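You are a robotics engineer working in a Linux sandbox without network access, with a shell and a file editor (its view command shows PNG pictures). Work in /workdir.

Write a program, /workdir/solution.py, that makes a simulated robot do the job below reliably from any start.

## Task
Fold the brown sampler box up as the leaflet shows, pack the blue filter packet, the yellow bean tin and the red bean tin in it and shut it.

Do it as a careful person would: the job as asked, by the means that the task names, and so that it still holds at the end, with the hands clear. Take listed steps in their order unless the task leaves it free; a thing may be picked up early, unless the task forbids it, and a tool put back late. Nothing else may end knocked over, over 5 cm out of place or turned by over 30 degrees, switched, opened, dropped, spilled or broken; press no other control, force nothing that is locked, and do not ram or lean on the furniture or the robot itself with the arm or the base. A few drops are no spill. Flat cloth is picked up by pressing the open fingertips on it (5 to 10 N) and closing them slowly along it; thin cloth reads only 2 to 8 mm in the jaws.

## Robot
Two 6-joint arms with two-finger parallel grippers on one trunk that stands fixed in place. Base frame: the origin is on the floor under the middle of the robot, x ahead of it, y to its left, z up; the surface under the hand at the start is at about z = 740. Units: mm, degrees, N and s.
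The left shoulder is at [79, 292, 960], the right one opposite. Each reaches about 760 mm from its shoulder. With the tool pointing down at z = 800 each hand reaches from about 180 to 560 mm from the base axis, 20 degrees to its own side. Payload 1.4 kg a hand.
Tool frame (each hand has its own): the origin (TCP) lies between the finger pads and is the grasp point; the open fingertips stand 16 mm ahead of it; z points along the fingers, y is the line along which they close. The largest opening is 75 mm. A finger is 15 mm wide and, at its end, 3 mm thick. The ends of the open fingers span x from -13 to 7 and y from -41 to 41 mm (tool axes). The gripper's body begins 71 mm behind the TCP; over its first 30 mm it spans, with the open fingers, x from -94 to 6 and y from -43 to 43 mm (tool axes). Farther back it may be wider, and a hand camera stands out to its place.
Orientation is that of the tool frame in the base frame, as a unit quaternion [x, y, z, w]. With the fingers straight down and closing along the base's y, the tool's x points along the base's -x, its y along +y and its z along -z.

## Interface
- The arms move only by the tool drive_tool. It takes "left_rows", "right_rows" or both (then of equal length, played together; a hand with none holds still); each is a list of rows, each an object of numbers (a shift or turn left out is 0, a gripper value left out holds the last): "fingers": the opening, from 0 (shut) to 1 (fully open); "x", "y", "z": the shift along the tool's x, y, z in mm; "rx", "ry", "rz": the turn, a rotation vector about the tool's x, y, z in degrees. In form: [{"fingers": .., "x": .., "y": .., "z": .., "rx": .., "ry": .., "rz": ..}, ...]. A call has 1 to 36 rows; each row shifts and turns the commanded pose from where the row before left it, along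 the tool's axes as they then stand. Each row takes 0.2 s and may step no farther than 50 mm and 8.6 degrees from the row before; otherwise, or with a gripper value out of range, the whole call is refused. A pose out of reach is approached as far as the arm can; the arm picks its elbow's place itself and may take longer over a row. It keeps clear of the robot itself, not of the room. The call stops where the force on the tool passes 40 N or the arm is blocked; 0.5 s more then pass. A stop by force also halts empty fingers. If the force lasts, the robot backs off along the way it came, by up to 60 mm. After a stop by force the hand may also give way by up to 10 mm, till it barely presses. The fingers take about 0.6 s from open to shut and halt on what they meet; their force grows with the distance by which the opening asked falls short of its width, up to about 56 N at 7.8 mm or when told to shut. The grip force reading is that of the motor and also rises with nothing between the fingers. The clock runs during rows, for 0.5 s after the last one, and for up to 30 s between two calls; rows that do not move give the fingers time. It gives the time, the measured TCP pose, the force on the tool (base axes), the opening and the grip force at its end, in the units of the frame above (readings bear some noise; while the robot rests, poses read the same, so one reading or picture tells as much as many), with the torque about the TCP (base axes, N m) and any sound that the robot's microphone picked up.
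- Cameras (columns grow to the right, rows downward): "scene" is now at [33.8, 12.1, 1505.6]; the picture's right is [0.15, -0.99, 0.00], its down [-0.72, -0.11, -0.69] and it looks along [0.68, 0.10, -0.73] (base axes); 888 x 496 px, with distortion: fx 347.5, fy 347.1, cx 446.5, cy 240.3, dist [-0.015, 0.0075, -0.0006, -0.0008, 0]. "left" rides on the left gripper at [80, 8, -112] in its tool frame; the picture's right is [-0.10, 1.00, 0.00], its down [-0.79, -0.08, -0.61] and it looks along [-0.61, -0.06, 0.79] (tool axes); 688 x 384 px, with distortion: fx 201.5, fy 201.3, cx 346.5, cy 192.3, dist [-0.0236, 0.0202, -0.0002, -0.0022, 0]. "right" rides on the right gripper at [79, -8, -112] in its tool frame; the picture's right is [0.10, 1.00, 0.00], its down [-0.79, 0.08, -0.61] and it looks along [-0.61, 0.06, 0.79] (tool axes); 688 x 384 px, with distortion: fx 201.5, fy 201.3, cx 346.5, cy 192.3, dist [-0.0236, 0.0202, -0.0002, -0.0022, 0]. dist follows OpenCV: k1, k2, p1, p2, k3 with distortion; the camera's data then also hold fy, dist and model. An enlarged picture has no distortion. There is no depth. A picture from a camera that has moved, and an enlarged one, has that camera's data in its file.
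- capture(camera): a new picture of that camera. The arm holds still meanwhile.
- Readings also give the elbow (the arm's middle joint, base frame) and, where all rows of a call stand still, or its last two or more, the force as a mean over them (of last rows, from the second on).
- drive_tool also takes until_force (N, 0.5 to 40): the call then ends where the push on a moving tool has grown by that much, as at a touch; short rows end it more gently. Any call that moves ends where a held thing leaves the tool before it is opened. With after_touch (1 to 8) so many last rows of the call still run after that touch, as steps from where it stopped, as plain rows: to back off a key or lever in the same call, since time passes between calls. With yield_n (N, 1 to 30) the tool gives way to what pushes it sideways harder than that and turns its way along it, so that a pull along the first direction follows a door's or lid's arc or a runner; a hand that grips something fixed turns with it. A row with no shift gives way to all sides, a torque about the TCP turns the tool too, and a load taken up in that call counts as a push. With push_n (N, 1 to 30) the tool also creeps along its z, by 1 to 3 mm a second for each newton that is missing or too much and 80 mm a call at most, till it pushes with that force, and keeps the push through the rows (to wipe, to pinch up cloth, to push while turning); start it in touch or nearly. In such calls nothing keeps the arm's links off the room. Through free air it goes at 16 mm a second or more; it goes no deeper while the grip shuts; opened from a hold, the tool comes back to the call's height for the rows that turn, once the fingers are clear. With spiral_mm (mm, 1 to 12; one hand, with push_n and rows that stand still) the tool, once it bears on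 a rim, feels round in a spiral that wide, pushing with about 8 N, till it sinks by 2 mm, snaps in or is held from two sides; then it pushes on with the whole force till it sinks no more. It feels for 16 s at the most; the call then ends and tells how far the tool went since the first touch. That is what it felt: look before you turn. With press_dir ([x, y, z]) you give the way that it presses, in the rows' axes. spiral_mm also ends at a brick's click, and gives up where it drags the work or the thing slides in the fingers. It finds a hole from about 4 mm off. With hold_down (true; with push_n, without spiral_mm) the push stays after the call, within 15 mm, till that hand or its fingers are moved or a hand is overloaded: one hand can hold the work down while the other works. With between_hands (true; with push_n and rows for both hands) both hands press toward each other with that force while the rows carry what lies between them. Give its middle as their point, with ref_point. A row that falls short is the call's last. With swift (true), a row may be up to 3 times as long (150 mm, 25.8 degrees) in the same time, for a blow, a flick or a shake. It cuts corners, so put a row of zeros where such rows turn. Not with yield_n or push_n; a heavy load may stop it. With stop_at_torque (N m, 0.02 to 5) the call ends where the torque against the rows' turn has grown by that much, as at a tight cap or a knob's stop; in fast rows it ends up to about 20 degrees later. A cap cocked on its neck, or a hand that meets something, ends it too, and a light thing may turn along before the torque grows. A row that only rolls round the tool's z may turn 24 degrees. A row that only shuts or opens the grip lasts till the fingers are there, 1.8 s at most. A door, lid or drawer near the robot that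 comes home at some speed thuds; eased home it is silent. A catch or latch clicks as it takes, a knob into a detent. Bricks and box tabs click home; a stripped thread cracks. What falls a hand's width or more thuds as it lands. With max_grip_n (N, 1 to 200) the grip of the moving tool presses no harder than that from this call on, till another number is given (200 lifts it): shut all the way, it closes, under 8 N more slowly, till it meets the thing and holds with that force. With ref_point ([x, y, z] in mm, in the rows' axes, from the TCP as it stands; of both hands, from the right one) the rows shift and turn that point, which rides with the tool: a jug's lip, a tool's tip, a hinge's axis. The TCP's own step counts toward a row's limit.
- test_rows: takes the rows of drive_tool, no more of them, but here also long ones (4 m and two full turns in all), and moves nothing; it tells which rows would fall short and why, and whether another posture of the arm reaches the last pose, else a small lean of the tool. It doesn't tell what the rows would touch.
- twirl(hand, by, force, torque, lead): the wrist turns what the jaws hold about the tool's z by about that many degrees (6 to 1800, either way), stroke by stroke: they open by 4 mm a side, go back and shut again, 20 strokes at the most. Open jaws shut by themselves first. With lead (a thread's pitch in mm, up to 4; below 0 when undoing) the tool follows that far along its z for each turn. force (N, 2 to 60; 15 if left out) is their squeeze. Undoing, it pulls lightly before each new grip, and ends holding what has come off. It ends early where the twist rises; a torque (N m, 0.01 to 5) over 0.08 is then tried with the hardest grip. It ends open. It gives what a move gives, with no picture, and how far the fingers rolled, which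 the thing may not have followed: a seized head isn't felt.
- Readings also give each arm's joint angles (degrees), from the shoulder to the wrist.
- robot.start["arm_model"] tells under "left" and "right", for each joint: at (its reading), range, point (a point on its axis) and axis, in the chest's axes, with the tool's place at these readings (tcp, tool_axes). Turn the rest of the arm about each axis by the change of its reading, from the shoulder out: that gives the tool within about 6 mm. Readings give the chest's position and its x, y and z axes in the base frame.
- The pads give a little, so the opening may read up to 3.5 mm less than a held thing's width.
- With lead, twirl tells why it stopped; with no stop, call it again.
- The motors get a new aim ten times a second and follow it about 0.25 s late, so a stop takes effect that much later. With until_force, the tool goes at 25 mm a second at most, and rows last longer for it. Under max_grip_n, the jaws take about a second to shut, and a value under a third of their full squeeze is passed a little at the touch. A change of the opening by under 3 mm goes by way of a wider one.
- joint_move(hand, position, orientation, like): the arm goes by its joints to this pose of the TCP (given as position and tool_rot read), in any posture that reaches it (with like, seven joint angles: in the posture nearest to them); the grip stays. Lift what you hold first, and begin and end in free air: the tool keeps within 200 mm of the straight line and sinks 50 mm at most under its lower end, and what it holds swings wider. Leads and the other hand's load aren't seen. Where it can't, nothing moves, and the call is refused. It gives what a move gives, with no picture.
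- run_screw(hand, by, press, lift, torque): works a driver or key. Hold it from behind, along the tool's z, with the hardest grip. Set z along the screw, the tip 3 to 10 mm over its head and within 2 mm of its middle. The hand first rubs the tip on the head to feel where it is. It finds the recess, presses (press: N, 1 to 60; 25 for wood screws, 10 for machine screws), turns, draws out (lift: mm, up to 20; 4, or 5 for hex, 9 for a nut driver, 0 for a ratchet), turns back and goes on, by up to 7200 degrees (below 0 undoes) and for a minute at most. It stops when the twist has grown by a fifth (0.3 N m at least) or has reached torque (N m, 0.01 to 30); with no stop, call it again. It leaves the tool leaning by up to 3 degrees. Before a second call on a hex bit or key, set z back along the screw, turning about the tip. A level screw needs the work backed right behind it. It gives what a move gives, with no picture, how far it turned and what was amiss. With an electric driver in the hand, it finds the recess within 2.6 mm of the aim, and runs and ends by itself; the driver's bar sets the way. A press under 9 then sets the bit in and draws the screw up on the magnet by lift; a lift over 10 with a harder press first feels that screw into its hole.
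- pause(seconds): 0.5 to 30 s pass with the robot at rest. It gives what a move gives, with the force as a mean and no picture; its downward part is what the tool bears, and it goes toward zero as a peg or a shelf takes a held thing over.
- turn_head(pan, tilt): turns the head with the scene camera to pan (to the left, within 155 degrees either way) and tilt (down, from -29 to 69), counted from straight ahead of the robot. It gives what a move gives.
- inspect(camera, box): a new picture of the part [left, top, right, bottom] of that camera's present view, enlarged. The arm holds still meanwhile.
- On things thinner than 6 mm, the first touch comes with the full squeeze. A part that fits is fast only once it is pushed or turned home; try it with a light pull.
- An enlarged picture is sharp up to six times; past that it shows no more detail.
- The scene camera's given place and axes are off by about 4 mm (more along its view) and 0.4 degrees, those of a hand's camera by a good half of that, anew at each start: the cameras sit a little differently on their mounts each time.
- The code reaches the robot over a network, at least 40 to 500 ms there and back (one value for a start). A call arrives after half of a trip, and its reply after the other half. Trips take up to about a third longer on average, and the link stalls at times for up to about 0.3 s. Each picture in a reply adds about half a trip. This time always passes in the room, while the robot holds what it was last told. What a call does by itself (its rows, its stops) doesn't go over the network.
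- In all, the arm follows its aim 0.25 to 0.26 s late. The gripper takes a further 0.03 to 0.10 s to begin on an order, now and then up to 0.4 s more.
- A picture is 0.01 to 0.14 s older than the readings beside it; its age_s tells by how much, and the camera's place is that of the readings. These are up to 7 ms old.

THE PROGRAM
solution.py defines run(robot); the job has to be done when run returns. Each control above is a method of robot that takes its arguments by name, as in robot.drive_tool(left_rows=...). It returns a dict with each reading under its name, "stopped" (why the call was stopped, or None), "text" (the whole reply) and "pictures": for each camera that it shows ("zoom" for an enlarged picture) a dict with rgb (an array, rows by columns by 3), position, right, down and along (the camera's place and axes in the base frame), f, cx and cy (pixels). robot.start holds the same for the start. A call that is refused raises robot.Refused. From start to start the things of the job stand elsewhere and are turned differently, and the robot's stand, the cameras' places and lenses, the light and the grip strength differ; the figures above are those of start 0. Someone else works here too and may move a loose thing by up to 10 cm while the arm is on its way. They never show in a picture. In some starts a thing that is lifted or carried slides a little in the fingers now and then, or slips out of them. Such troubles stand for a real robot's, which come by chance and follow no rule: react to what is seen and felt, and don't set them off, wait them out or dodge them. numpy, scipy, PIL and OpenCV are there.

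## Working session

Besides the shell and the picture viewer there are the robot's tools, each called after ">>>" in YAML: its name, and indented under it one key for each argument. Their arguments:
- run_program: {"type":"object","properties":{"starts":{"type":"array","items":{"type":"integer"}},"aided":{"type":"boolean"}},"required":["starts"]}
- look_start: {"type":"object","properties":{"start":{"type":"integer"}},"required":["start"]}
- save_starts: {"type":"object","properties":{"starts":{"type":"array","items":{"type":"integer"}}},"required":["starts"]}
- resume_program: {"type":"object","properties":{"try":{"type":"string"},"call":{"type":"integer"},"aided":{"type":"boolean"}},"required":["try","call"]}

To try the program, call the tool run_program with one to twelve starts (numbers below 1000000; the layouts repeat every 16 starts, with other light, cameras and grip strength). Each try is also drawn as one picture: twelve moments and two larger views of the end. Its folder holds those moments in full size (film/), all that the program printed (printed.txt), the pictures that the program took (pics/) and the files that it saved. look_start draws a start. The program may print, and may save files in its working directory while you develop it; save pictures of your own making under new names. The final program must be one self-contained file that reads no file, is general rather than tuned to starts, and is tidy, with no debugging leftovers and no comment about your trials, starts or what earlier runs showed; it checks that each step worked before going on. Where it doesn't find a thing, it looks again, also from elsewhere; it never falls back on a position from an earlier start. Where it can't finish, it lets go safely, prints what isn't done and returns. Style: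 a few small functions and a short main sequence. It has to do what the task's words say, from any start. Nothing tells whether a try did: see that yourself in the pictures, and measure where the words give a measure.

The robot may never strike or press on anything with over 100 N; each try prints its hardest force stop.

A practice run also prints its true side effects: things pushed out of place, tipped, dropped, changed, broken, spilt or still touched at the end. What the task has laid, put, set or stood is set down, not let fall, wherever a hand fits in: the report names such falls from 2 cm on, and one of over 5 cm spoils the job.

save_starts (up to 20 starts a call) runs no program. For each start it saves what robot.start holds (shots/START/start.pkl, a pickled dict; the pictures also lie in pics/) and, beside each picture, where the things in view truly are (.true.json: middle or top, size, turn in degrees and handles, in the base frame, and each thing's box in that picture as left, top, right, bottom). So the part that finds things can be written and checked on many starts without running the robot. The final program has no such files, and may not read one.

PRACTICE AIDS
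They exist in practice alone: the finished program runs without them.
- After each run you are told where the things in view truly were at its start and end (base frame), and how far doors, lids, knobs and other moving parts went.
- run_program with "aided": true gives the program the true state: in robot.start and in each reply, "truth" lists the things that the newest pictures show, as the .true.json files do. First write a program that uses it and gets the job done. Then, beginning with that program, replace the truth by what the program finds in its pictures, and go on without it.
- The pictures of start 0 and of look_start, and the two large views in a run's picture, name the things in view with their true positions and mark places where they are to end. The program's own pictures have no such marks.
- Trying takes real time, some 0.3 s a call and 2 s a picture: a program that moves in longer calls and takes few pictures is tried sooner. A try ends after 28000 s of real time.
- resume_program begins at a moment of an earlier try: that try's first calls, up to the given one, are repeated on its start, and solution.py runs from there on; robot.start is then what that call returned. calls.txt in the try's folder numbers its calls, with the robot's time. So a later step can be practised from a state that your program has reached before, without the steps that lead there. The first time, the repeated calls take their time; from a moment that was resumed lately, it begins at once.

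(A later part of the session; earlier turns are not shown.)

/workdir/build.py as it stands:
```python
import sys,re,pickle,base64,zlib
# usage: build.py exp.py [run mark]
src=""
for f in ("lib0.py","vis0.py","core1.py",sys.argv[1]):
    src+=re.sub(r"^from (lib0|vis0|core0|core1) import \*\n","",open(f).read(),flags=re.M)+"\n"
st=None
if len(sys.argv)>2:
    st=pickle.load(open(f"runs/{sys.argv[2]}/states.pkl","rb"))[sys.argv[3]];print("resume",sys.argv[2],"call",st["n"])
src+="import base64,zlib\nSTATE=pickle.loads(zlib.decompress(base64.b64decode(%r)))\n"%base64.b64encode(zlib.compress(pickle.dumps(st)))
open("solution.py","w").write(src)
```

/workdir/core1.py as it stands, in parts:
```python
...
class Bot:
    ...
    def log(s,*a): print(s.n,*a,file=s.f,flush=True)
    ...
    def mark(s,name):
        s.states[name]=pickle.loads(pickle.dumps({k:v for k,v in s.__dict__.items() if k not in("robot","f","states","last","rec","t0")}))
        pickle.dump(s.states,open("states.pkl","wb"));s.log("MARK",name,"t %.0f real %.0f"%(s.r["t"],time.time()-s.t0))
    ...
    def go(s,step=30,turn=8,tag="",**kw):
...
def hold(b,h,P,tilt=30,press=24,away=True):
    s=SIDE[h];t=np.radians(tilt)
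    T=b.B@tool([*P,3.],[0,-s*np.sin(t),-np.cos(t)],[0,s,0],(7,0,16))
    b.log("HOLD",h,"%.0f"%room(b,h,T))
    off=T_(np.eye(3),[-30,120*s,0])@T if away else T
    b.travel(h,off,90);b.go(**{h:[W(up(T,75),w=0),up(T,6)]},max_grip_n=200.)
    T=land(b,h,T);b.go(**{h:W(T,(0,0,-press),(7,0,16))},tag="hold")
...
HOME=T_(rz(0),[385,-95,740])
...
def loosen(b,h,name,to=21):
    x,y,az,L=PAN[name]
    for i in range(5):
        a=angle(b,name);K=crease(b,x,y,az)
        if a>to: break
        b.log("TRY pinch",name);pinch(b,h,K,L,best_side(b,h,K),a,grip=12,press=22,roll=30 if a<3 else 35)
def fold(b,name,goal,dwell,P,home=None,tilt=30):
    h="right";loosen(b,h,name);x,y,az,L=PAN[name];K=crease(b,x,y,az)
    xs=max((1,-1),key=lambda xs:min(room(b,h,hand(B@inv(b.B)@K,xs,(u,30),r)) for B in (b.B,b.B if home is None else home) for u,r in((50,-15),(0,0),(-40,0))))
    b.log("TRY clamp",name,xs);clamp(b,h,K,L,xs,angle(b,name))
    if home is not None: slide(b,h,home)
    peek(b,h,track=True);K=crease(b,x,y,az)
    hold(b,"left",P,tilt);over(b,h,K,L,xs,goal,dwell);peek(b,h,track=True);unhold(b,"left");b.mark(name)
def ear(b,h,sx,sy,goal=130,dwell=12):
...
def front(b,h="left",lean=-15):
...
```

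```bash
cd /workdir; cat core0.py | sed -n 1,200p; cat e1.py; cat e11.py; cut -c1-170 runs/037_start6/log.txt | grep -v -e press -e squeeze -e " roll" | tail -70
```

```text
from vis0 import *
import time
def axes(h,q):
    P,A=fk(h,q,True);s=SIDE[h]
    return P,A,[np.array([0,0,-s]),A[0][:,1],A[0][:,1],A[0][:,1],s*A[3][:,2],-s*A[4][:,0]]
def grav(h,q):
    P,A,ax=axes(h,q)
    com=[(1.5,(P[1]+P[2])/2,1),(1.0,(P[2]+P[3])/2,2),(.45,P[4],3),(.4,P[4]+A[4]@[30,0,0],4),(.65,P[4]+A[5]@[80,0,-10],5)]
    org=[P[0],P[1],P[2],P[3],P[4],P[4]]
    return np.array([sum(m*9.81*np.cross((c-org[j])/1000,[0,0,-1])@ax[j] for m,c,k in com if k>=j) for j in range(6)])
def Tr(r,h): return T_(Rot.from_quat(r[h+"_tool_rot"]).as_matrix(),r[h+"_position"])
SIG=np.r_[1,1.5,1.5,3,2,2, 15,15,15, 2.3,2.3,2.3,.25,.25,.25]
def true_pose(h,x,q,g=None):
    p,R=fk(h,q+x[:6]+.065*(grav(h,q) if g is None else g));return T_(R,p+x[6:9])
def read_pose(h,x,T):
    q=ik(h,T[:3,3]-x[6:9],T[:3,:3])
    if q is None: raise ValueError("out of reach %s %s"%(h,T[:3,3]))
    q=q-x[:6]-.065*grav(h,q)
    if (q<LO).any() or (q>HI).any(): print("LIMIT",h,q)
    p,R=fk(h,q);return T_(R,p)
def fit_arm(h,views,x0=np.zeros(15)):
    G=[grav(h,q) for q,_ in views]
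    def res(x):
        r=[]
        for (q,Tt),g in zip(views,G):
            T=true_pose(h,x,q,g)@twist(x[9:])
            r.append(np.r_[T[:3,3]-Tt[:3,3],5*np.degrees(Rot.from_matrix(T[:3,:3]@Tt[:3,:3].T).as_rotvec())]/.8)
        return np.r_[np.ravel(r),x/SIG]
    f=least_squares(res,x0,loss='soft_l1',f_scale=2)
    return f.x,np.sqrt((res(f.x)[:-15].reshape(-1,6)**2).mean(0))*.8
def interp(A,B,n):
    rv=Rot.from_matrix(A[:3,:3].T@B[:3,:3]).as_rotvec()
    return [T_(A[:3,:3]@Rot.from_rotvec(rv*t).as_matrix(),A[:3,3]*(1-t)+B[:3,3]*t) for t in np.arange(1,n+1)/n]
def dist(A,B): return np.linalg.norm(A[:3,3]-B[:3,3]),np.degrees(Rot.from_matrix(A[:3,:3].T@B[:3,:3]).magnitude())
def tool(tip,z,x,at=(0,0,16)):
    R=frame(z,x).as_matrix();return T_(R,np.asarray(tip,float)-R@at)
class Bot:
    def __init__(s,robot,state=None):
        s.robot=robot;s.n=0;s.f=open("log.txt","w");s.states={}
        if state: s.__dict__.update(state);s.r=robot.start if "left_position" in robot.start else state["r"];return
        r=s.r=robot.start
        s.cmd={h:Tr(r,h) for h in SIDE};s.x={h:np.zeros(15) for h in SIDE}
        s.mount={h:inv(Tr(r,h))@cam_T(r["pictures"][h]) for h in SIDE};s.B=None
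    def log(s,*a): print(s.n,*a,file=s.f,flush=True)
    def call(s,name,**kw):
        r=getattr(s.robot,name)(**kw);s.n+=1
        if "left_position" in r: s.r={k:v for k,v in r.items() if k!="pictures"}
        s.last=r;return r
    def mark(s,name):
        s.states[name]=pickle.loads(pickle.dumps({k:v for k,v in s.__dict__.items() if k not in("robot","f","states","last","rec")}))
        pickle.dump(s.states,open("states.pkl","wb"));s.log("MARK",name)
    def now(s,h): return true_pose(h,s.x[h],ik(h,Tr(s.r,h)[:3,3],Tr(s.r,h)[:3,:3]))
    def aim(s,h): return true_pose(h,s.x[h],ik(h,s.cmd[h][:3,3],s.cmd[h][:3,:3]))
    def move(s,step=30,turn=8,fingers={},tag="",**kw):
        rows={}
        for h in SIDE:
            way=kw.pop(h,None)
            if way is None and h not in fingers: continue
            if way is None: way=[s.aim(h)]
            if isinstance(way,np.ndarray): way=[way]
            A=s.aim(h);rr=[]
            for Bp in way:
                d,a=dist(A,Bp)
                for T in interp(A,Bp,int(max(1,np.ceil(d/step),np.ceil(a/turn)))):
                    C=read_pose(h,s.x[h],T);D=inv(s.cmd[h])@C;s.cmd[h]=C
                    rr.append(dict(zip(("x","y","z","rx","ry","rz"),map(float,np.r_[D[:3,3],np.degrees(Rot.from_matrix(D[:3,:3]).as_rotvec())]))))
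                A=Bp
            if h in fingers: rr[0]["fingers"]=fingers[h]
            rows[h]=rr
        n=max(map(len,rows.values()))
        for h in rows: rows[h]+=[{}]*(n-len(rows[h]))
        for i in range(0,n,36):
            r=s.call("drive_tool",**{h+"_rows":v[i:i+36] for h,v in rows.items()},**kw)
            for h in rows:
                T=s.now(h);Bi=inv(s.B) if s.B is not None else np.eye(4)
                s.log(tag,h,"tip",ap(Bi@T,[0,0,16]),"err",Bi[:3,:3]@(T[:3,3]-s.aim(h)[:3,3]),"F",Bi[:3,:3]@r[h+"_ft_force"],"w",r[h+"_grip_width"],r["stopped"] or "","")
            odd=[l for l in r["text"].split("\n") if not l.startswith(("t:","left_","right_","chest","head pan","left joints allow","right joints allow"))]
            if odd: s.log("   TEXT",odd)
            s.rec=getattr(s,"rec",[])+[(dict(s.cmd),{k:v for k,v in s.r.items() if k not in("text","truth")})];pickle.dump(s.rec,open("rec.pkl","wb"))
            if r["stopped"]:
                for h in rows: s.cmd[h]=Tr(r,h)
                break
        return r
    def look(s,P=(0,0,20),w=420,tag=""):
        pic=s.scene;c=project(pic,ap(inv(cam_T(pic))@s.B,P));d=np.linalg.norm(ap(s.B,P)-pic["position"]);w=w/d*pic["f"]
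        r=s.call("inspect",camera="scene",box=[int(c[0]-w/2),int(c[1]-w*.28),int(c[0]+w/2),int(c[1]+w*.28)])
        s.tell(r,tag);return r["pictures"]["zoom"]
    def tell(s,r,tag=""):
        if "truth" in r:
            ang={"".join(w[0] for w in t["name"][18:].split())+("f" if "flap" in t["name"] else ""):t["now"] for t in r["truth"] if "now" in t}
            b=[t for t in r["truth"] if t["name"]=="brown sampler box"]
            s.log("   SEE",tag," ".join("%s=%.1f"%kv for kv in sorted(ang.items()) if abs(kv[1])>.6),"| %s %.0f %s"%(ap(inv(s.B),b[0]["centre"]),(b[0]["yaw"]-np.degrees(np.arctan2(s.B[1,0],s.B[0,0])))%360-180,b[0]["tilt"]) if b else "")
def park(h): return tool([250,480*SIDE[h],990],[0,0,-1],[-1,0,0])
def calibrate(b,h,n=10):
    rng=np.random.default_rng(1);views=[];c=b.B[:3,3];D=frame([0,0,-1],[-1,0,0])
    while len(views)<n:
        p=c+[rng.uniform(-130,30),rng.uniform(-100,100)+(60 if h=="left" else -40),rng.uniform(70,170)]
        W=p-[60,300*SIDE[h],0];phi=np.arctan2(W[1],W[0])
        R=Rot.from_euler('z',phi)*Rot.from_euler('xy',[rng.uniform(-35,35),rng.uniform(-40,10)],degrees=True)*D*Rot.from_euler('z',rng.uniform(-80,80),degrees=True)
        T=T_(R.as_matrix(),p)
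        if margin(h,p,T[:3,:3])<10 or ap(T,[-44,0,-166])[0]>c[0]+40 or dist(T,b.cmd[h])[1]>110: continue
        b.move(**{h:T},step=40)
        pic=b.call("capture",camera=h)["pictures"][h];Tt=cam_T(pic)@inv(b.mount[h]);q=ik(h,Tt[:3,3],Tt[:3,:3])
        C,k,e,cov=fit_outline(pic,inv(true_pose(h,b.x[h],q)@twist(b.x[h][9:])@b.mount[h])@b.B)
        if k<80: continue
        views.append((q,b.B@inv(C)@inv(b.mount[h])));b.x[h],rms=fit_arm(h,views,b.x[h])
    b.log("cal",h,b.x[h],rms);b.views=getattr(b,"views",{});b.views[h]=views
def dirv(az,tilt):
    a,t=np.radians([az,tilt]);return np.array([np.cos(a)*np.sin(t),np.sin(a)*np.sin(t),-np.cos(t)])
def hv(az): return dirv(az,90)
def bt(b,tip,z,x,at=(0,0,16)): return b.B@tool(tip,z,x,at)
def peek(b,h,tag="",box=[200,90,490,252]):
    r=b.call("inspect",camera=h,box=box);b.tell(r,tag);return r
def spy(b,h,P,w=110,tag=""):
    T=b.now(h)@twist(b.x[h][9:])@b.mount[h];Pc=ap(inv(T)@b.B,P)
    c=project(dict(f=201.5,cx=346.5,cy=192.3),Pc);w=w/Pc[2]*201.5
    r=b.call("inspect",camera=h,box=[int(c[0]-w/2),int(c[1]-w*.28),int(c[0]+w/2),int(c[1]+w*.28)]);b.tell(r,tag);return r

def pinch_pose(b,org,o,u,z,roll,lean,w,xs,F=None):
    """org: crease point; o: outward azimuth; inner pad corner at u outward of crease; roll>0 inward; xs: sign of tool x along (k cross o)"""
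    o=hv(o);k=np.array([0,0,1.]);c=np.cross(k,o)*xs;t,l=np.radians([roll,lean])
    y=o*np.cos(t)+k*np.sin(t);z0=-k*np.cos(t)+o*np.sin(t)
    zz=z0*np.cos(l)-c*np.sin(l);x=c*np.cos(l)+z0*np.sin(l)
    sy=np.sign(np.cross(zz,x)@y)
    return bt(b,np.r_[org,0]+o*u+k*z,zz,x,at=(5*np.sign(lean),-sy*w/2,16))

STIFF=np.array([350,350,400,15,15,12.])
def jac(h,q):
    P,A,ax=axes(h,q);org=[P[0],P[1],P[2],P[3],P[4],P[4]]
    return np.array([np.r_[np.cross(a,(P[5]-o)/1000),a] for a,o in zip(ax,org)]).T
from types import SimpleNamespace
def W(T,F=(0,0,0),at=(0,0,16),w=None):
    F=np.array(F,float);return SimpleNamespace(T=T,w=w,F=F if len(F)==6 else np.r_[F,np.cross(T[:3,:3]@at,F)/1000])
def command(h,x,T,F):
    q=ik(h,T[:3,3]-x[6:9],T[:3,:3])
    if q is None: raise ValueError("out of reach %s %s"%(h,T[:3,3]))
    tau=jac(h,q).T@F
    q=q-x[:6]-.065*(grav(h,q)-tau)+np.degrees(tau/STIFF)
    p,R=fk(h,np.clip(q,LO+1.5,HI-1.5));return T_(R,p),q
def go(s,step=30,turn=8,tag="",quiet=False,**kw):
    rows={};s.goal=getattr(s,"goal",{})
    for h in SIDE:
        way=kw.pop(h,None)
        if way is None: continue
        if not isinstance(way,list): way=[way]
        A=s.goal.get(h) or W(s.aim(h));rr=[];worst=99
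        for Bp in way:
            if isinstance(Bp,np.ndarray): Bp=W(Bp)
            if not isinstance(Bp,SimpleNamespace): Bp=W(A.T,A.F,w=Bp)
            d,a=dist(A.T,Bp.T);n=int(max(1,np.ceil(d/step),np.ceil(a/turn),np.abs(A.F-Bp.F)[:3].max()/5));k=len(rr)
            for i,T in enumerate(interp(A.T,Bp.T,n)):
                C,q=command(h,s.x[h],within(h,s.x[h],T),A.F+(Bp.F-A.F)*(i+1)/n);worst=min(worst,(q-LO).min(),(HI-q).min());d,a=dist(s.cmd[h],C)
                for C in interp(s.cmd[h],C,int(max(d/49,a/8.5))+1):
                    D=inv(s.cmd[h])@C;s.cmd[h]=C
                    rr.append(dict(zip(("x","y","z","rx","ry","rz"),map(float,np.r_[D[:3,3],np.degrees(Rot.from_matrix(D[:3,:3]).as_rotvec())]))))
            if Bp.w is not None: rr[k]["fingers"]=float(np.clip(Bp.w/75,0,1))
            A=Bp
        if worst<1: s.log("LIMIT",h,worst)
        rows[h]=rr;s.goal[h]=A
    n=max(map(len,rows.values()))
    for h in rows: rows[h]+=[{}]*(n-len(rows[h]))
    for i in range(0,n,36):
        r=s.call("drive_tool",**{h+"_rows":v[i:i+36] for h,v in rows.items()},**kw)
        odd=[l for l in r["text"].split("\n") if not l.startswith(("t:","left_","right_","chest","head pan","left joints allow","right joints allow","stop"))]
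        if odd: s.log("   TEXT",odd)
        if r["stopped"] or "out of reach" in r["text"]:
            for h in rows: s.cmd[h]=Tr(r,h);s.goal[h]=W(s.now(h))
            break
    for h in rows:
        T=s.now(h);Bi=inv(s.B);G=s.goal[h].T
        if not quiet: s.log(tag,h[0],"tip",ap(Bi@T,[0,0,16]),"err",Bi[:3,:3]@(ap(T,[0,0,16])-ap(G,[0,0,16])),"%.1f"%dist(T,G)[1],"F",Bi[:3,:3]@r[h+"_ft_force"],"w",r[h+"_grip_width"],"g",r[h+"_grip_force"],(r["stopped"] or "")[:90])
    s.rec=getattr(s,"rec",[])+[(dict(s.cmd),{k:v for k,v in s.r.items() if k not in("text","truth")})];pickle.dump(s.rec,open("rec.pkl","wb"))
    return r
def now(s,h):
    T=Tr(s.r,h);q=ik(h,T[:3,3],T[:3,:3]);F=np.r_[s.r[h+"_ft_force"],s.r[h+"_torque"]]
    return true_pose(h,s.x[h],q,grav(h,q)+(jac(h,q).T@F if np.linalg.norm(F[:3])>5 else 0))
Bot.go=go;Bot.now=now
def pinch(b,org,o,u,z,roll,lean,w,xs,press=0,cmd=None):
    T=pinch_pose(b,org,o,u,z,roll,lean,w,xs);p=ap(inv(T)@b.B,np.r_[org,0]+hv(o)*u+[0,0,z])
    return W(T,(0,0,-press),p,cmd)
def retruth(b,r):
    t=[t for t in r["truth"] if t["name"]=="brown sampler box"]
    if t: b.B=T_(rz(np.radians(t[0]["yaw"]-180)),np.r_[t[0]["centre"][:2],740])
def angles(r): return {"".join(w[0] for w in t["name"][18:].split())+("f" if "flap" in t["name"] else ""):t["now"] for t in r["truth"] if "now" in t}
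def clamp_pose(b,org,o,a,r,xs,lean=0,press=0,cmd=None,off=0):
    """tool along the panel (angle a from flat), tip r from the crease, off toward the inside"""
    T=pinch_pose(b,org,o,0,1.4,a-90,lean,0,xs);O=hv(o);t=np.radians(a)
    T[:3,3]+=b.B[:3,:3]@((O*np.cos(t)+[0,0,np.sin(t)])*r+(-O*np.sin(t)+[0,0,np.cos(t)])*off)
    return W(T,(0,0,-press),(0,0,16),cmd)

def crease(b,x,y,az): return b.B@T_(rz(np.radians(az)),[x,y,0])
def hand(K,xs,P,roll,s=0,depth=0):
    r=np.radians(roll);out=np.array([np.cos(r),0,np.sin(r)]);z=np.array([np.sin(r),0,-np.cos(r)])
    return K@T_(np.column_stack([[0,xs,0],xs*out,z]),np.array([P[0],0,P[1]])-s*out-(16-depth)*z)
def up(T,dz): return T_(T[:3,:3],T[:3,3]+[0,0,dz])
def edge(L,a): a=np.radians(a);return np.array([L*np.cos(a),L*np.sin(a)+1.4])
def land(b,h,T):
    for dz in (-3,-5,-7,-9):
        b.go(**{h:up(T,dz)},step=4,tag="land")
        if b.r[h+"_ft_force"][2]>5: break
def run(robot):
    b=Bot(robot)
    b.move(left=park("left"),right=park("right"),step=40)
    tr=robot.start["truth"];c=true_box(tr)[:3,3]
    b.call("turn_head",pan=float(np.degrees(np.arctan2(c[1]-30,c[0]))),tilt=62.)
    r=b.call("capture",camera="scene");b.scene={k:v for k,v in r["pictures"]["scene"].items() if k!="rgb"}
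    b.B=true_box(tr+r["truth"])
    for h in SIDE:
        b.call("inspect",camera=h,box=[260,130,430,225])
    b.move(fingers={"left":0,"right":0})
    for h in SIDE:
        calibrate(b,h);b.move(**{h:park(h)},step=40)
    b.mark("cal")
def run(robot):
    b=Bot(robot,STATE);h="right";b.go(right=75)
    fold(b,h,"rs",where=placed((-86.5,-30),(290,-130),-15),back=HOME)
    fold(b,h,"ls")
    loosen(b,"right","iw",14);b.mark("iw")
    hold(b,"right",(0,-30),90)
    ear(b,"left",1,1)
    ear(b,"left",-1,1);b.mark("ears")
    front(b);b.mark("front")
49 TRY pinch rs
59    SEE  rs=13.8 | [-3.2  0.2  1. ] 0 0
59 TRY pinch rs
68    SEE  rs=27.1 | [ 6.  -0.7  1. ] 0 0
68 TRY clamp rs 1
71 grip r tip [-106.9  -54.2   13.4] e [7.1 0.8 5.7] 1.8 F [-4  4 14] w 17.6 g 22.4 
72 raise r tip [-83.2 -55.9  36.7] e [ 3.3 -0.9  1.6] 1.1 F [-1  0  2] w 2.6 g 25.3 
73 clamp r tip [-82.9 -55.4  36.3] e [ 3.6 -0.4  1.2] 1.2 F [1 1 1] w 2.2 g 51.6 
74 slide r tip [-128.2  -27.1   33. ] e [ 4.   0.9 -2.1] 0.8 F [3 1 0] w 2.3 g 52.1 
75    SEE  ls=1.3 rs=88.2 | [ 6. -1.  2.] -1 0
75 HOLD left 57
83 hold l tip [42.9 50.   2.9] e [-2.1  0.7  0.7] 0.7 F [ 0  0 27] w 0.0 g 40.3 
85 over 110 F 6.0 r tip [-59.6 -56.6  35.6] e [ 1.2 -1.6 -1.9] 0.8 F [-7 -3 -1] w 28.7 g 1.7 
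86 over 130 F 5.1 r tip [-49.2 -56.2  30.9] e [-0.1 -1.2 -0.5] 0.4 F [-7 -2  2] w 28.7 g 2.3 
87 over 142 F 4.6 r tip [-43.7 -55.9  27.1] e [-0.3 -0.9  1.2] 0.4 F [-8 -2  5] w 28.7 g 2.2 
88 over 150 F 4.2 r tip [-41.5 -55.5  25.7] e [-1.2 -0.5  4.1] 0.4 F [-6  0  9] w 28.3 g 1.8 
89 over 150 F 4.6 r tip [-41.1 -56.   24.9] e [-0.8 -1.   3.3] 0.4 F [-7 -1  8] w 28.5 g 2.3 
90    SEE  ls=1.3 rbe=-10.7 rfe=-10.8 rs=139.8 | [0. 0. 1.] 0 0
93    SEE  ls=1.2 rs=83.4 | [0. 0. 1.] 0 0
94 MARK rs t 162 real 146
94 TRY pinch ls
105    SEE  ls=16.1 rs=82.7 | [-10.    0.8   1. ] 0 0
105 TRY pinch ls
117    SEE  ls=29.4 rs=82.5 | [-6.  -0.1  1. ] 0 0
117 TRY clamp ls 1
120 grip r tip [112.9 -59.6  17.6] e [0.3 0.4 9.7] 0.9 F [ 6 -1  8] w 14.8 g 18.9 
121 raise r tip [ 82.1 -58.7  32.6] e [-4.4  1.3 -0.8] 1.2 F [3 1 1] w 2.2 g 24.1 
122 clamp r tip [ 81.5 -58.6  32.3] e [-5.   1.4 -1.1] 1.3 F [ 1 -1  0] w 2.2 g 52.1 
123    SEE  ls=88.1 rs=82.4 | [-7.   1.9  2. ] 0 0
123 HOLD left 64
129 hold l tip [-39.7  53.    0.2] e [-4.7  3.7 -3.3] 1.7 F [-2  2 26] w 0.0 g 40.4 
131 over 110 F 6.0 r tip [ 54.2 -60.4  35.2] e [-6.6 -0.4 -2.4] 1.6 F [ 7  1 -3] w 28.4 g 2.1 
132 over 130 F 3.6 r tip [ 48.3 -60.5  31.4] e [-0.8 -0.5  0. ] 0.4 F [5 0 2] w 28.7 g 1.5 
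133 over 142 F 3.0 r tip [ 44.  -60.2  28. ] e [ 0.6 -0.2  2.1] 0.4 F [ 4 -1  5] w 28.7 g 1.2 
134 over 150 F 2.9 r tip [ 43.9 -59.9  26.3] e [3.6 0.1 4.7] 0.5 F [ 4 -1 10] w 28.6 g 1.0 
135 over 150 F 4.0 r tip [ 42.2 -60.1  24.8] e [ 1.9 -0.1  3.2] 0.5 F [ 2 -2  7] w 28.7 g 2.1 
136    SEE  lbe=-8.7 lfe=-8.7 ls=138.7 rs=82.4 | [ 0. -1.  1.] 0 0
139    SEE  ls=82.6 rs=82.4 | [ 0. -1.  1.] 0 0
140 MARK ls t 246 real 289
140 TRY pinch iw
```

```bash
cd /workdir; cat > e12.py <<'EOF'
def main(b):
    b.go(right=75)
    fold(b,"rs",150,20,(45,55),HOME,35)
    fold(b,"ls",150,20,(-35,55),None,35)
    if min(b.ang["rs"],b.ang["ls"])<78: return
    loosen(b,"right","iw",17);b.mark("iw")
    hold(b,"right",(0,-45),away=False);b.mark("held")
    ear(b,"left",1,1)
    ear(b,"left",-1,1);b.mark("ears")
    if min(b.ang["rfe"],b.ang["lfe"])<55: return
    front(b);b.mark("front")
EOF
python3 build.py e12.py 006_start6 cal; cat > lg <<'EOF'
#!/bin/bash
cut -c1-170 $(ls -d runs/* | tail -1)/log.txt | grep -v -e press -e squeeze -e " roll" | sed -n "/${1:-.}/,\$p"
EOF
chmod +x lg
```

```text
resume 006_start6 call 48
```

>>> resume_program:
  try: "006_start6"
  call: 48
  aided: true

```text
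start 6: the program crashed; ended at 76 s after 0 calls; force stops 0; side effects: none; picture: runs/039_start6/film.png
truly, at the start (base frame, mm): brown sampler box middle [429.0, -128.0, 741.0], turned 177.0 degrees; blue filter packet middle [647.0, -15.0, 749.0], turned -3.0 degrees; brown sampler box inside top [429.0, -130.0, 743.0], turned 177.0 degrees; yellow bean tin middle [262.0, 92.0, 750.0], turned 103.0 degrees; red bean tin middle [657.0, 79.0, 750.0], turned -140.0 degrees; brown sampler box right side middle [316.0, -122.0, 741.0], turned to 0.0 degrees (shut 90.0, open 0.0); brown sampler box right back ear middle [310.0, -239.0, 741.0], turned to 0.0 degrees (shut 90.0, open 0.0); brown sampler box back wall middle [423.0, -246.0, 741.0], turned to -0.0 degrees (shut 90.0, open 0.0); brown sampler box right front ear middle [323.0, -5.0, 741.0], turned to -0.0 degrees (shut 90.0, open 0.0); brown sampler box front wall middle [436.0, -10.0, 741.0], turned to -0.0 degrees (shut 90.0, open 0.0); brown sampler box left side middle [542.0, -135.0, 741.0], turned to 0.0 degrees (shut 90.0, open 0.0); brown sampler box left back ear middle [535.0, -252.0, 741.0], turned to 0.0 degrees (shut 90.0, open 0.0); brown sampler box right lid wing middle [313.0, -357.0, 741.0], turned to 0.0 degrees (shut 90.0, open 0.0); brown sampler box inner wall middle [439.0, 49.0, 741.0], turned to -0.0 degrees (shut 90.0, open 0.0); brown sampler box wall top middle [438.0, 20.0, 741.0], turned to -0.0 degrees (shut 90.0, open 0.0); brown sampler box lid middle [416.0, -359.0, 741.0], turned to 0.0 degrees (shut 90.0, open 0.0)
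truly, at the end (base frame, mm): brown sampler box middle [429.0, -128.0, 741.0], turned 177.0 degrees; blue filter packet middle [647.0, -15.0, 749.0], turned -3.0 degrees; brown sampler box inside top [429.0, -130.0, 743.0], turned 177.0 degrees; yellow bean tin middle [262.0, 92.0, 750.0], turned 103.0 degrees; red bean tin middle [657.0, 79.0, 750.0], turned -140.0 degrees; brown sampler box right lid wing middle [313.0, -357.0, 741.0], turned to 0.0 degrees (shut 90.0, open 0.0); brown sampler box lid flap middle [410.0, -467.0, 741.0], turned to 0.0 degrees (shut 90.0, open 0.0); brown sampler box lid middle [416.0, -359.0, 741.0], turned to 0.0 degrees (shut 90.0, open 0.0); brown sampler box right back ear middle [310.0, -239.0, 741.0], turned to 0.0 degrees (shut 90.0, open 0.0); brown sampler box left lid wing middle [519.0, -368.0, 741.0], turned to 0.0 degrees (shut 90.0, open 0.0); brown sampler box back wall middle [423.0, -246.0, 741.0], turned to -0.0 degrees (shut 90.0, open 0.0); leaflet middle [653.0, -407.0, 873.0], turned -95.0 degrees
truly, parts that move: brown sampler box right side turns from 90 (shut) to 0 (open) degrees: 0 at the start, 0 to 0 on the way, 0 at the end; brown sampler box right back ear turns from 90 (shut) to 0 (open) degrees: 0 at the start, 0 to 0 on the way, 0 at the end; brown sampler box back wall turns from 90 (shut) to 0 (open) degrees: -0 at the start, -0 to -0 on the way, -0 at the end; brown sampler box right front ear turns from 90 (shut) to 0 (open) degrees: -0 at the start, -0 to -0 on the way, -0 at the end; brown sampler box front wall turns from 90 (shut) to 0 (open) degrees: -0 at the start, -0 to -0 on the way, -0 at the end; brown sampler box left side turns from 90 (shut) to 0 (open) degrees: 0 at the start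, 0 to 0 on the way, 0 at the end; brown sampler box left back ear turns from 90 (shut) to 0 (open) degrees: 0 at the start, 0 to 0 on the way, 0 at the end; brown sampler box right lid wing turns from 90 (shut) to 0 (open) degrees: 0 at the start, 0 to 0 on the way, 0 at the end
Traceback (most recent call last):
  File "solution.py", line 409, in run
    if STATE and STATE["ang"]: peek(b,"right","RESUMED")
                 ~~~~~^^^^^^^
KeyError: 'ang'
```

```bash
cd /workdir; sed -i 's/if STATE and STATE\["ang"\]/if STATE and STATE.get("ang")/' core1.py; python3 build.py e12.py 006_start6 cal
```

```text
resume 006_start6 call 48
```

>>> resume_program:
  try: "006_start6"
  call: 48
  aided: true

```text
start 6: the program ran to its end; ended at 393 s after 158 calls; force stops 1, the hardest at 44 N; side effects: sampler is still touched; sampler inner is still touched; picture: runs/040_start6/film.png
truly, at the start (base frame, mm): brown sampler box middle [429.0, -128.0, 741.0], turned 177.0 degrees; blue filter packet middle [647.0, -15.0, 749.0], turned -3.0 degrees; brown sampler box inside top [429.0, -130.0, 743.0], turned 177.0 degrees; yellow bean tin middle [262.0, 92.0, 750.0], turned 103.0 degrees; red bean tin middle [657.0, 79.0, 750.0], turned -140.0 degrees; brown sampler box right side middle [316.0, -122.0, 741.0], turned to 0.0 degrees (shut 90.0, open 0.0); brown sampler box right back ear middle [310.0, -239.0, 741.0], turned to 0.0 degrees (shut 90.0, open 0.0); brown sampler box back wall middle [423.0, -246.0, 741.0], turned to -0.0 degrees (shut 90.0, open 0.0); brown sampler box right front ear middle [323.0, -5.0, 741.0], turned to -0.0 degrees (shut 90.0, open 0.0); brown sampler box front wall middle [436.0, -10.0, 741.0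], turned to -0.0 degrees (shut 90.0, open 0.0); brown sampler box left side middle [542.0, -135.0, 741.0], turned to 0.0 degrees (shut 90.0, open 0.0); brown sampler box left back ear middle [535.0, -252.0, 741.0], turned to 0.0 degrees (shut 90.0, open 0.0); brown sampler box right lid wing middle [313.0, -357.0, 741.0], turned to 0.0 degrees (shut 90.0, open 0.0); brown sampler box inner wall middle [439.0, 49.0, 741.0], turned to -0.0 degrees (shut 90.0, open 0.0); brown sampler box wall top middle [438.0, 20.0, 741.0], turned to -0.0 degrees (shut 90.0, open 0.0); brown sampler box lid middle [416.0, -359.0, 741.0], turned to 0.0 degrees (shut 90.0, open 0.0)
truly, at the end (base frame, mm): brown sampler box middle [377.0, -106.0, 741.0], turned 179.0 degrees; blue filter packet middle [647.0, -15.0, 749.0], turned -3.0 degrees; brown sampler box inside top [377.0, -108.0, 743.0], turned 179.0 degrees; yellow bean tin middle [262.0, 92.0, 750.0], turned 103.0 degrees; red bean tin middle [657.0, 79.0, 750.0], turned -140.0 degrees; brown sampler box wall top middle [379.0, -19.0, 798.0], turned to 16.4 degrees (shut 90.0, open 0.0); brown sampler box inner wall middle [378.0, -46.0, 801.0], turned to 70.6 degrees (shut 90.0, open 0.0); brown sampler box front wall middle [379.0, -16.0, 768.0], turned to 93.1 degrees (shut 90.0, open 0.0); brown sampler box back wall middle [376.0, -225.0, 742.0], turned to 0.2 degrees (shut 90.0, open 0.0); brown sampler box right front ear middle [314.0, -25.0, 773.0], turned to 104.7 degrees (shut 90.0, open 0.0); brown sampler box left front ear middle [443.0, -26.0, 773.0], turned to 104.5 degrees (shut 90.0, open 0.0); brown sampler box right side middle [285.0, -105.0, 768.0], turned to 78.2 degrees (shut 90.0, open 0.0);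 brown sampler box left side middle [469.0, -108.0, 768.0], turned to 78.2 degrees (shut 90.0, open 0.0); brown sampler box right back ear middle [284.0, -223.0, 767.0], turned to -0.4 degrees (shut 90.0, open 0.0); brown sampler box left back ear middle [468.0, -225.0, 767.0], turned to -1.1 degrees (shut 90.0, open 0.0); brown sampler box lid middle [374.0, -338.0, 742.0], turned to -0.2 degrees (shut 90.0, open 0.0)
truly, parts that move: brown sampler box right side turns from 90 (shut) to 0 (open) degrees: 0 at the start, 0 to 140 on the way, 78.2 at the end; brown sampler box right back ear turns from 90 (shut) to 0 (open) degrees: 0 at the start, -11.1 to 0.2 on the way, -0.4 at the end; brown sampler box back wall turns from 90 (shut) to 0 (open) degrees: -0 at the start, -1.3 to 0.5 on the way, 0.2 at the end; brown sampler box right front ear turns from 90 (shut) to 0 (open) degrees: -0 at the start, -11.1 to 115.3 on the way, 104.7 at the end; brown sampler box front wall turns from 90 (shut) to 0 (open) degrees: -0 at the start, -0.2 to 94.2 on the way, 93.1 at the end; brown sampler box left side turns from 90 (shut) to 0 (open) degrees: 0 at the start, 0 to 136 on the way, 78.2 at the end; brown sampler box left back ear turns from 90 (shut) to 0 (open) degrees: 0 at the start, -3 to 0.1 on the way, -1.1 at the end; brown sampler box right lid wing turns from 90 (shut) to 0 (open) degrees: 0 at the start, 0 to 0.4 on the way, 0.4 at the end
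```

```bash
cd /workdir; ./lg | grep -v " over " 
```

```text
49 TRY pinch rs
59    SEE  rs=14.0 | [-3.2  0.2  1. ] 0 0
59 TRY pinch rs
68    SEE  rs=27.7 | [4.  0.2 1. ] 0 0
68 TRY clamp rs 1
71 grip r tip [-109.4  -55.    11.2] e [4.2 0.  3.4] 1.2 F [-4  0 10] w 19.9 g 16.2 
72 raise r tip [-83.3 -55.4  35.9] e [ 3.2 -0.4  1.3] 1.2 F [-2 -2  1] w 2.5 g 24.7 
73 clamp r tip [-82.8 -55.8  36. ] e [ 3.7 -0.8  1.4] 1.2 F [-1 -1  1] w 2.4 g 52.6 
74 slide r tip [-125.7  -27.6   32.7] e [ 4.4  1.3 -1.9] 0.9 F [3 1 0] w 2.4 g 52.2 
75    SEE  ls=1.3 rs=88.2 | [6. 0. 2.] -1 0
75 HOLD left 57
83 hold l tip [43.  49.6  2.6] e [-2.   0.4  0.8] 0.8 F [ 0  0 27] w 0.0 g 40.1 
90    SEE  ls=1.3 rbe=-10.0 rfe=-10.1 rs=139.5 | [-0.  0.  1.] 1 0
93    SEE  ls=1.3 rs=83.4 | [-0.  0.  1.] 1 0
95 MARK rs t 170 real 196
95 TRY pinch ls
106    SEE  ls=16.7 rs=82.9 | [-4.  0.  1.] 0 0
106 TRY pinch ls
117    SEE  ls=30.7 rs=82.6 | [-6.  0.  1.] 0 0
117 TRY clamp ls 1
120 grip r tip [112.6 -59.2  19.8] e [-0.   0.8 10.9] 0.8 F [ 7  0 10] w 12.9 g 20.2 
121 raise r tip [ 84.4 -59.2  33.2] e [-2.1  0.8 -0.2] 1.0 F [5 0 0] w 2.5 g 22.1 
122 clamp r tip [ 83.8 -59.1  33.4] e [-2.7  0.9 -0. ] 0.9 F [4 1 0] w 2.0 g 51.7 
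123    SEE  ls=86.8 rs=82.6 | [-4.  1.  4.] 0 2
123 HOLD left 64
129 hold l tip [-36.8  50.4   4.1] e [-1.8  1.1 -0.2] 0.4 F [ 1  1 25] w 0.0 g 39.5 
136    SEE  lbe=-1.7 lfe=-1.8 ls=135.3 rs=82.5 | [-1. -1.  1.] -1 0
139    SEE  lbe=-1.2 lfe=-1.2 ls=80.9 rs=82.5 | [-1. -1.  1.] -1 0
141 MARK ls t 263 real 383
141 TRY pinch iw
151    SEE  iw=5.3 lbe=-1.2 lfe=-1.2 ls=80.8 rs=82.5 wt=1.3 | [-0.  1.  2.] 0 0
151 TRY pinch iw
160    SEE  iw=13.9 lbe=-1.1 lfe=-1.1 ls=80.6 rs=82.5 wt=1.9 | [ 1.1 -8.   2. ] 0 0
160 TRY pinch iw
170    SEE  iw=21.3 lbe=-1.1 lfe=-1.1 ls=80.6 rs=82.5 wt=2.7 | [ 0.1 -4.   2. ] 0 0
170 MARK iw t 316 real 482
170 HOLD right 48
176 hold r tip [ -1.2 -40.4   3.4] e [-1.2 -1.4 -0.3] 0.6 F [ 0 -2 25] w 0.0 g 38.0 
176 MARK held t 325 real 495
176 EAR left lfe 24
178 astride l tip [ 88.1 137.8  26.3] e [ 0.6 -0.4  1.3] 0.2 F [-1  0  2] w 31.9 g 0.0 
179 turn l tip [50.6 54.3 25.8] e [ 2.4 -1.7  0.8] 1.0 F [-5  6  0] w 12.3 g 0.3 
180    SEE  iw=21.3 lbe=-1.1 lfe=125.7 ls=80.7 rs=82.5 wt=2.7 | [-0.  0.  1.] 0 0
183    SEE  iw=21.3 lbe=-1.1 lfe=74.8 ls=80.6 rs=82.4 wt=2.7 | [-0.  0.  1.] 0 0
183 EAR left rfe 17
186 astride l tip [-86.1 137.7  25.9] e [ 0.7 -0.5  0.9] 0.2 F [1 0 1] w 32.2 g 0.0 
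187    TEXT ['left hand out of reach, approached as far as the arm can: row 17 (row 17: the arm would meet the other arm; short by 5.0 mm and 0.0 degrees)']
187 turn! l tip [-45.1  60.4  25.9] e [0. 0. 0.] 0.0 F [-3  6  2] w 12.1 g 0.6 
188    SEE  iw=21.3 lbe=-1.1 lfe=74.8 ls=80.6 rfe=115.2 rs=84.3 wt=2.7 | [-0.  0.  1.] 0 0
191    SEE  iw=21.2 lbe=-1.1 lfe=74.7 ls=80.6 rfe=68.0 rs=81.0 wt=2.6 | [-0.  0.  1.] 0 0
191 MARK ears t 374 real 595
191 FRONT 44
193 start l tip [ -1.5 220.6   7.8] e [-1.5  2.5 -0.1] 0.5 F [ 1 -1  2] w 0.0 g 35.9 
194 under l tip [ -0.2 169.5  34. ] e [-0.2  3.6 -3.6] 0.9 F [ 0  2 -2] w 0.0 g 36.2 
195    SEE  fw=10.0 iw=36.2 lbe=-1.1 lfe=74.7 ls=80.6 rfe=67.9 rs=81.0 wt=9.0 | [-0.  0.  1.] 0 0
196 open l tip [ -0.1 123.5  50.3] e [-0.1 -0.5  1.9] 0.5 F [-3  4  2] w 49.5 g 0.0 
197    SEE  fw=50.7 iw=59.3 lbe=-1.1 lfe=77.3 ls=77.4 rfe=74.5 rs=73.6 wt=15.8 | [-0.  0.  1.] 0 0
198 up l tip [ 0.6 76.3 54.5] e [ 0.6 -1.1  3.3] 0.9 F [-2  4  4] w 49.5 g 0.5 
199    SEE  fw=89.7 iw=48.7 lbe=-1.1 lfe=92.4 ls=75.4 rfe=94.6 rs=73.3 wt=11.5 | [-0.  0.  1.] 0 0
200 half l tip [ 0.3 73.8 54.3] e [ 0.3  2.7 11.3] 1.0 F [-3 16 18] w 49.6 g 0.0 
201    SEE  fw=94.1 iw=58.1 lbe=-1.1 lfe=106.1 ls=75.5 rfe=105.0 rs=75.4 wt=16.4 | [-0.  0.  1.] 0 0
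202 down l tip [-0.3 70.2 59.6] e [-0.3 -4.8 33.6] 2.3 F [-4  9 38] w 36.8 g 0.1 
203    SEE  fw=94.2 iw=66.9 lbe=-1.1 lfe=107.5 ls=76.9 rfe=107.2 rs=76.9 wt=15.7 | [-0.  0.  1.] 0 0
204 near! l tip [ 1.  72.  61.5] e [0. 0. 0.] 0.0 F [ 0  3 15] w 28.8 g 0.1 stopped in row 4 (left hand): the force on the tool passed i
204 ABORT stopped in row 4 (left hand): the force on the tool passed its limit at 44 N (the readings are from after the stop); the commanded pose is now the measured one
205    SEE  fw=93.2 iw=69.8 lbe=-1.1 lfe=104.4 ls=77.9 rfe=104.7 rs=78.0 wt=16.4 | [-0.  0.  1.] 0 0
206    SEE  fw=93.2 iw=70.3 lbe=-1.1 lfe=104.4 ls=78.1 rfe=104.7 rs=78.1 wt=16.4 | [-0.  0.  1.] 0 0
```

```bash
cd /workdir; cat tmp/mont.py; ls runs/040_start6/pics | tail -40
```

```text
import cv2, numpy as np, sys
cols=int(sys.argv[1]); w=int(sys.argv[2])
ims=[]
for f in sys.argv[3:]:
    i=cv2.imread(f); i=cv2.resize(i,(w,int(w*0.5586)),interpolation=cv2.INTER_AREA)
    g=np.clip((i/255.)**0.75*255,0,255).astype('u1')
    cv2.putText(g,f.split('/')[-1][:-4],(4,16),0,.55,(0,255,0),1); ims.append(g)
while len(ims)%cols: ims.append(ims[0]*0)
cv2.imwrite('/workdir/tmp/a.png',np.vstack([np.hstack(ims[i:i+cols]) for i in range(0,len(ims),cols)]))
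118_zoom.json
118_zoom.png
133_zoom.json
133_zoom.png
146_zoom.json
146_zoom.png
153_zoom.json
153_zoom.png
167_zoom.json
167_zoom.png
171_zoom.json
171_zoom.png
184_zoom.json
184_zoom.png
194_zoom.json
194_zoom.png
205_zoom.json
205_zoom.png
216_zoom.json
216_zoom.png
220_zoom.json
220_zoom.png
225_zoom.json
225_zoom.png
229_zoom.json
229_zoom.png
233_zoom.json
233_zoom.png
235_zoom.json
235_zoom.png
237_zoom.json
237_zoom.png
239_zoom.json
239_zoom.png
241_zoom.json
241_zoom.png
244_zoom.json
244_zoom.png
245_zoom.json
245_zoom.png
```

View /workdir/runs/040_start6/film.png

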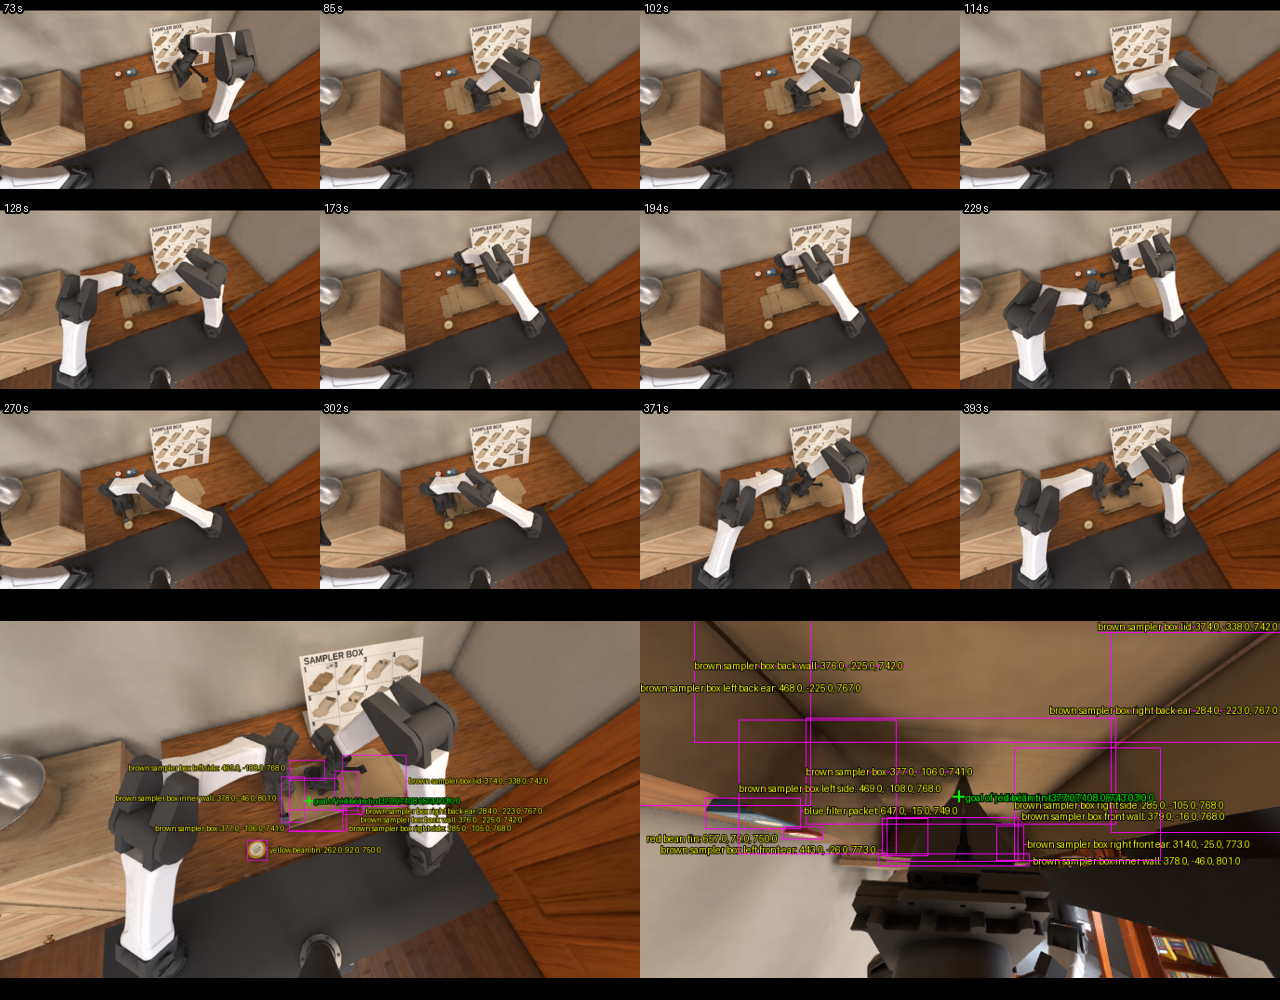

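```bash
cd /workdir; p=runs/040_start6/pics; python3 tmp/mont.py 3 520 $p/220_zoom.png $p/229_zoom.png $p/233_zoom.png $p/235_zoom.png $p/237_zoom.png $p/239_zoom.png $p/241_zoom.png $p/244_zoom.png $p/245_zoom.png
```

```text
(no output)
```

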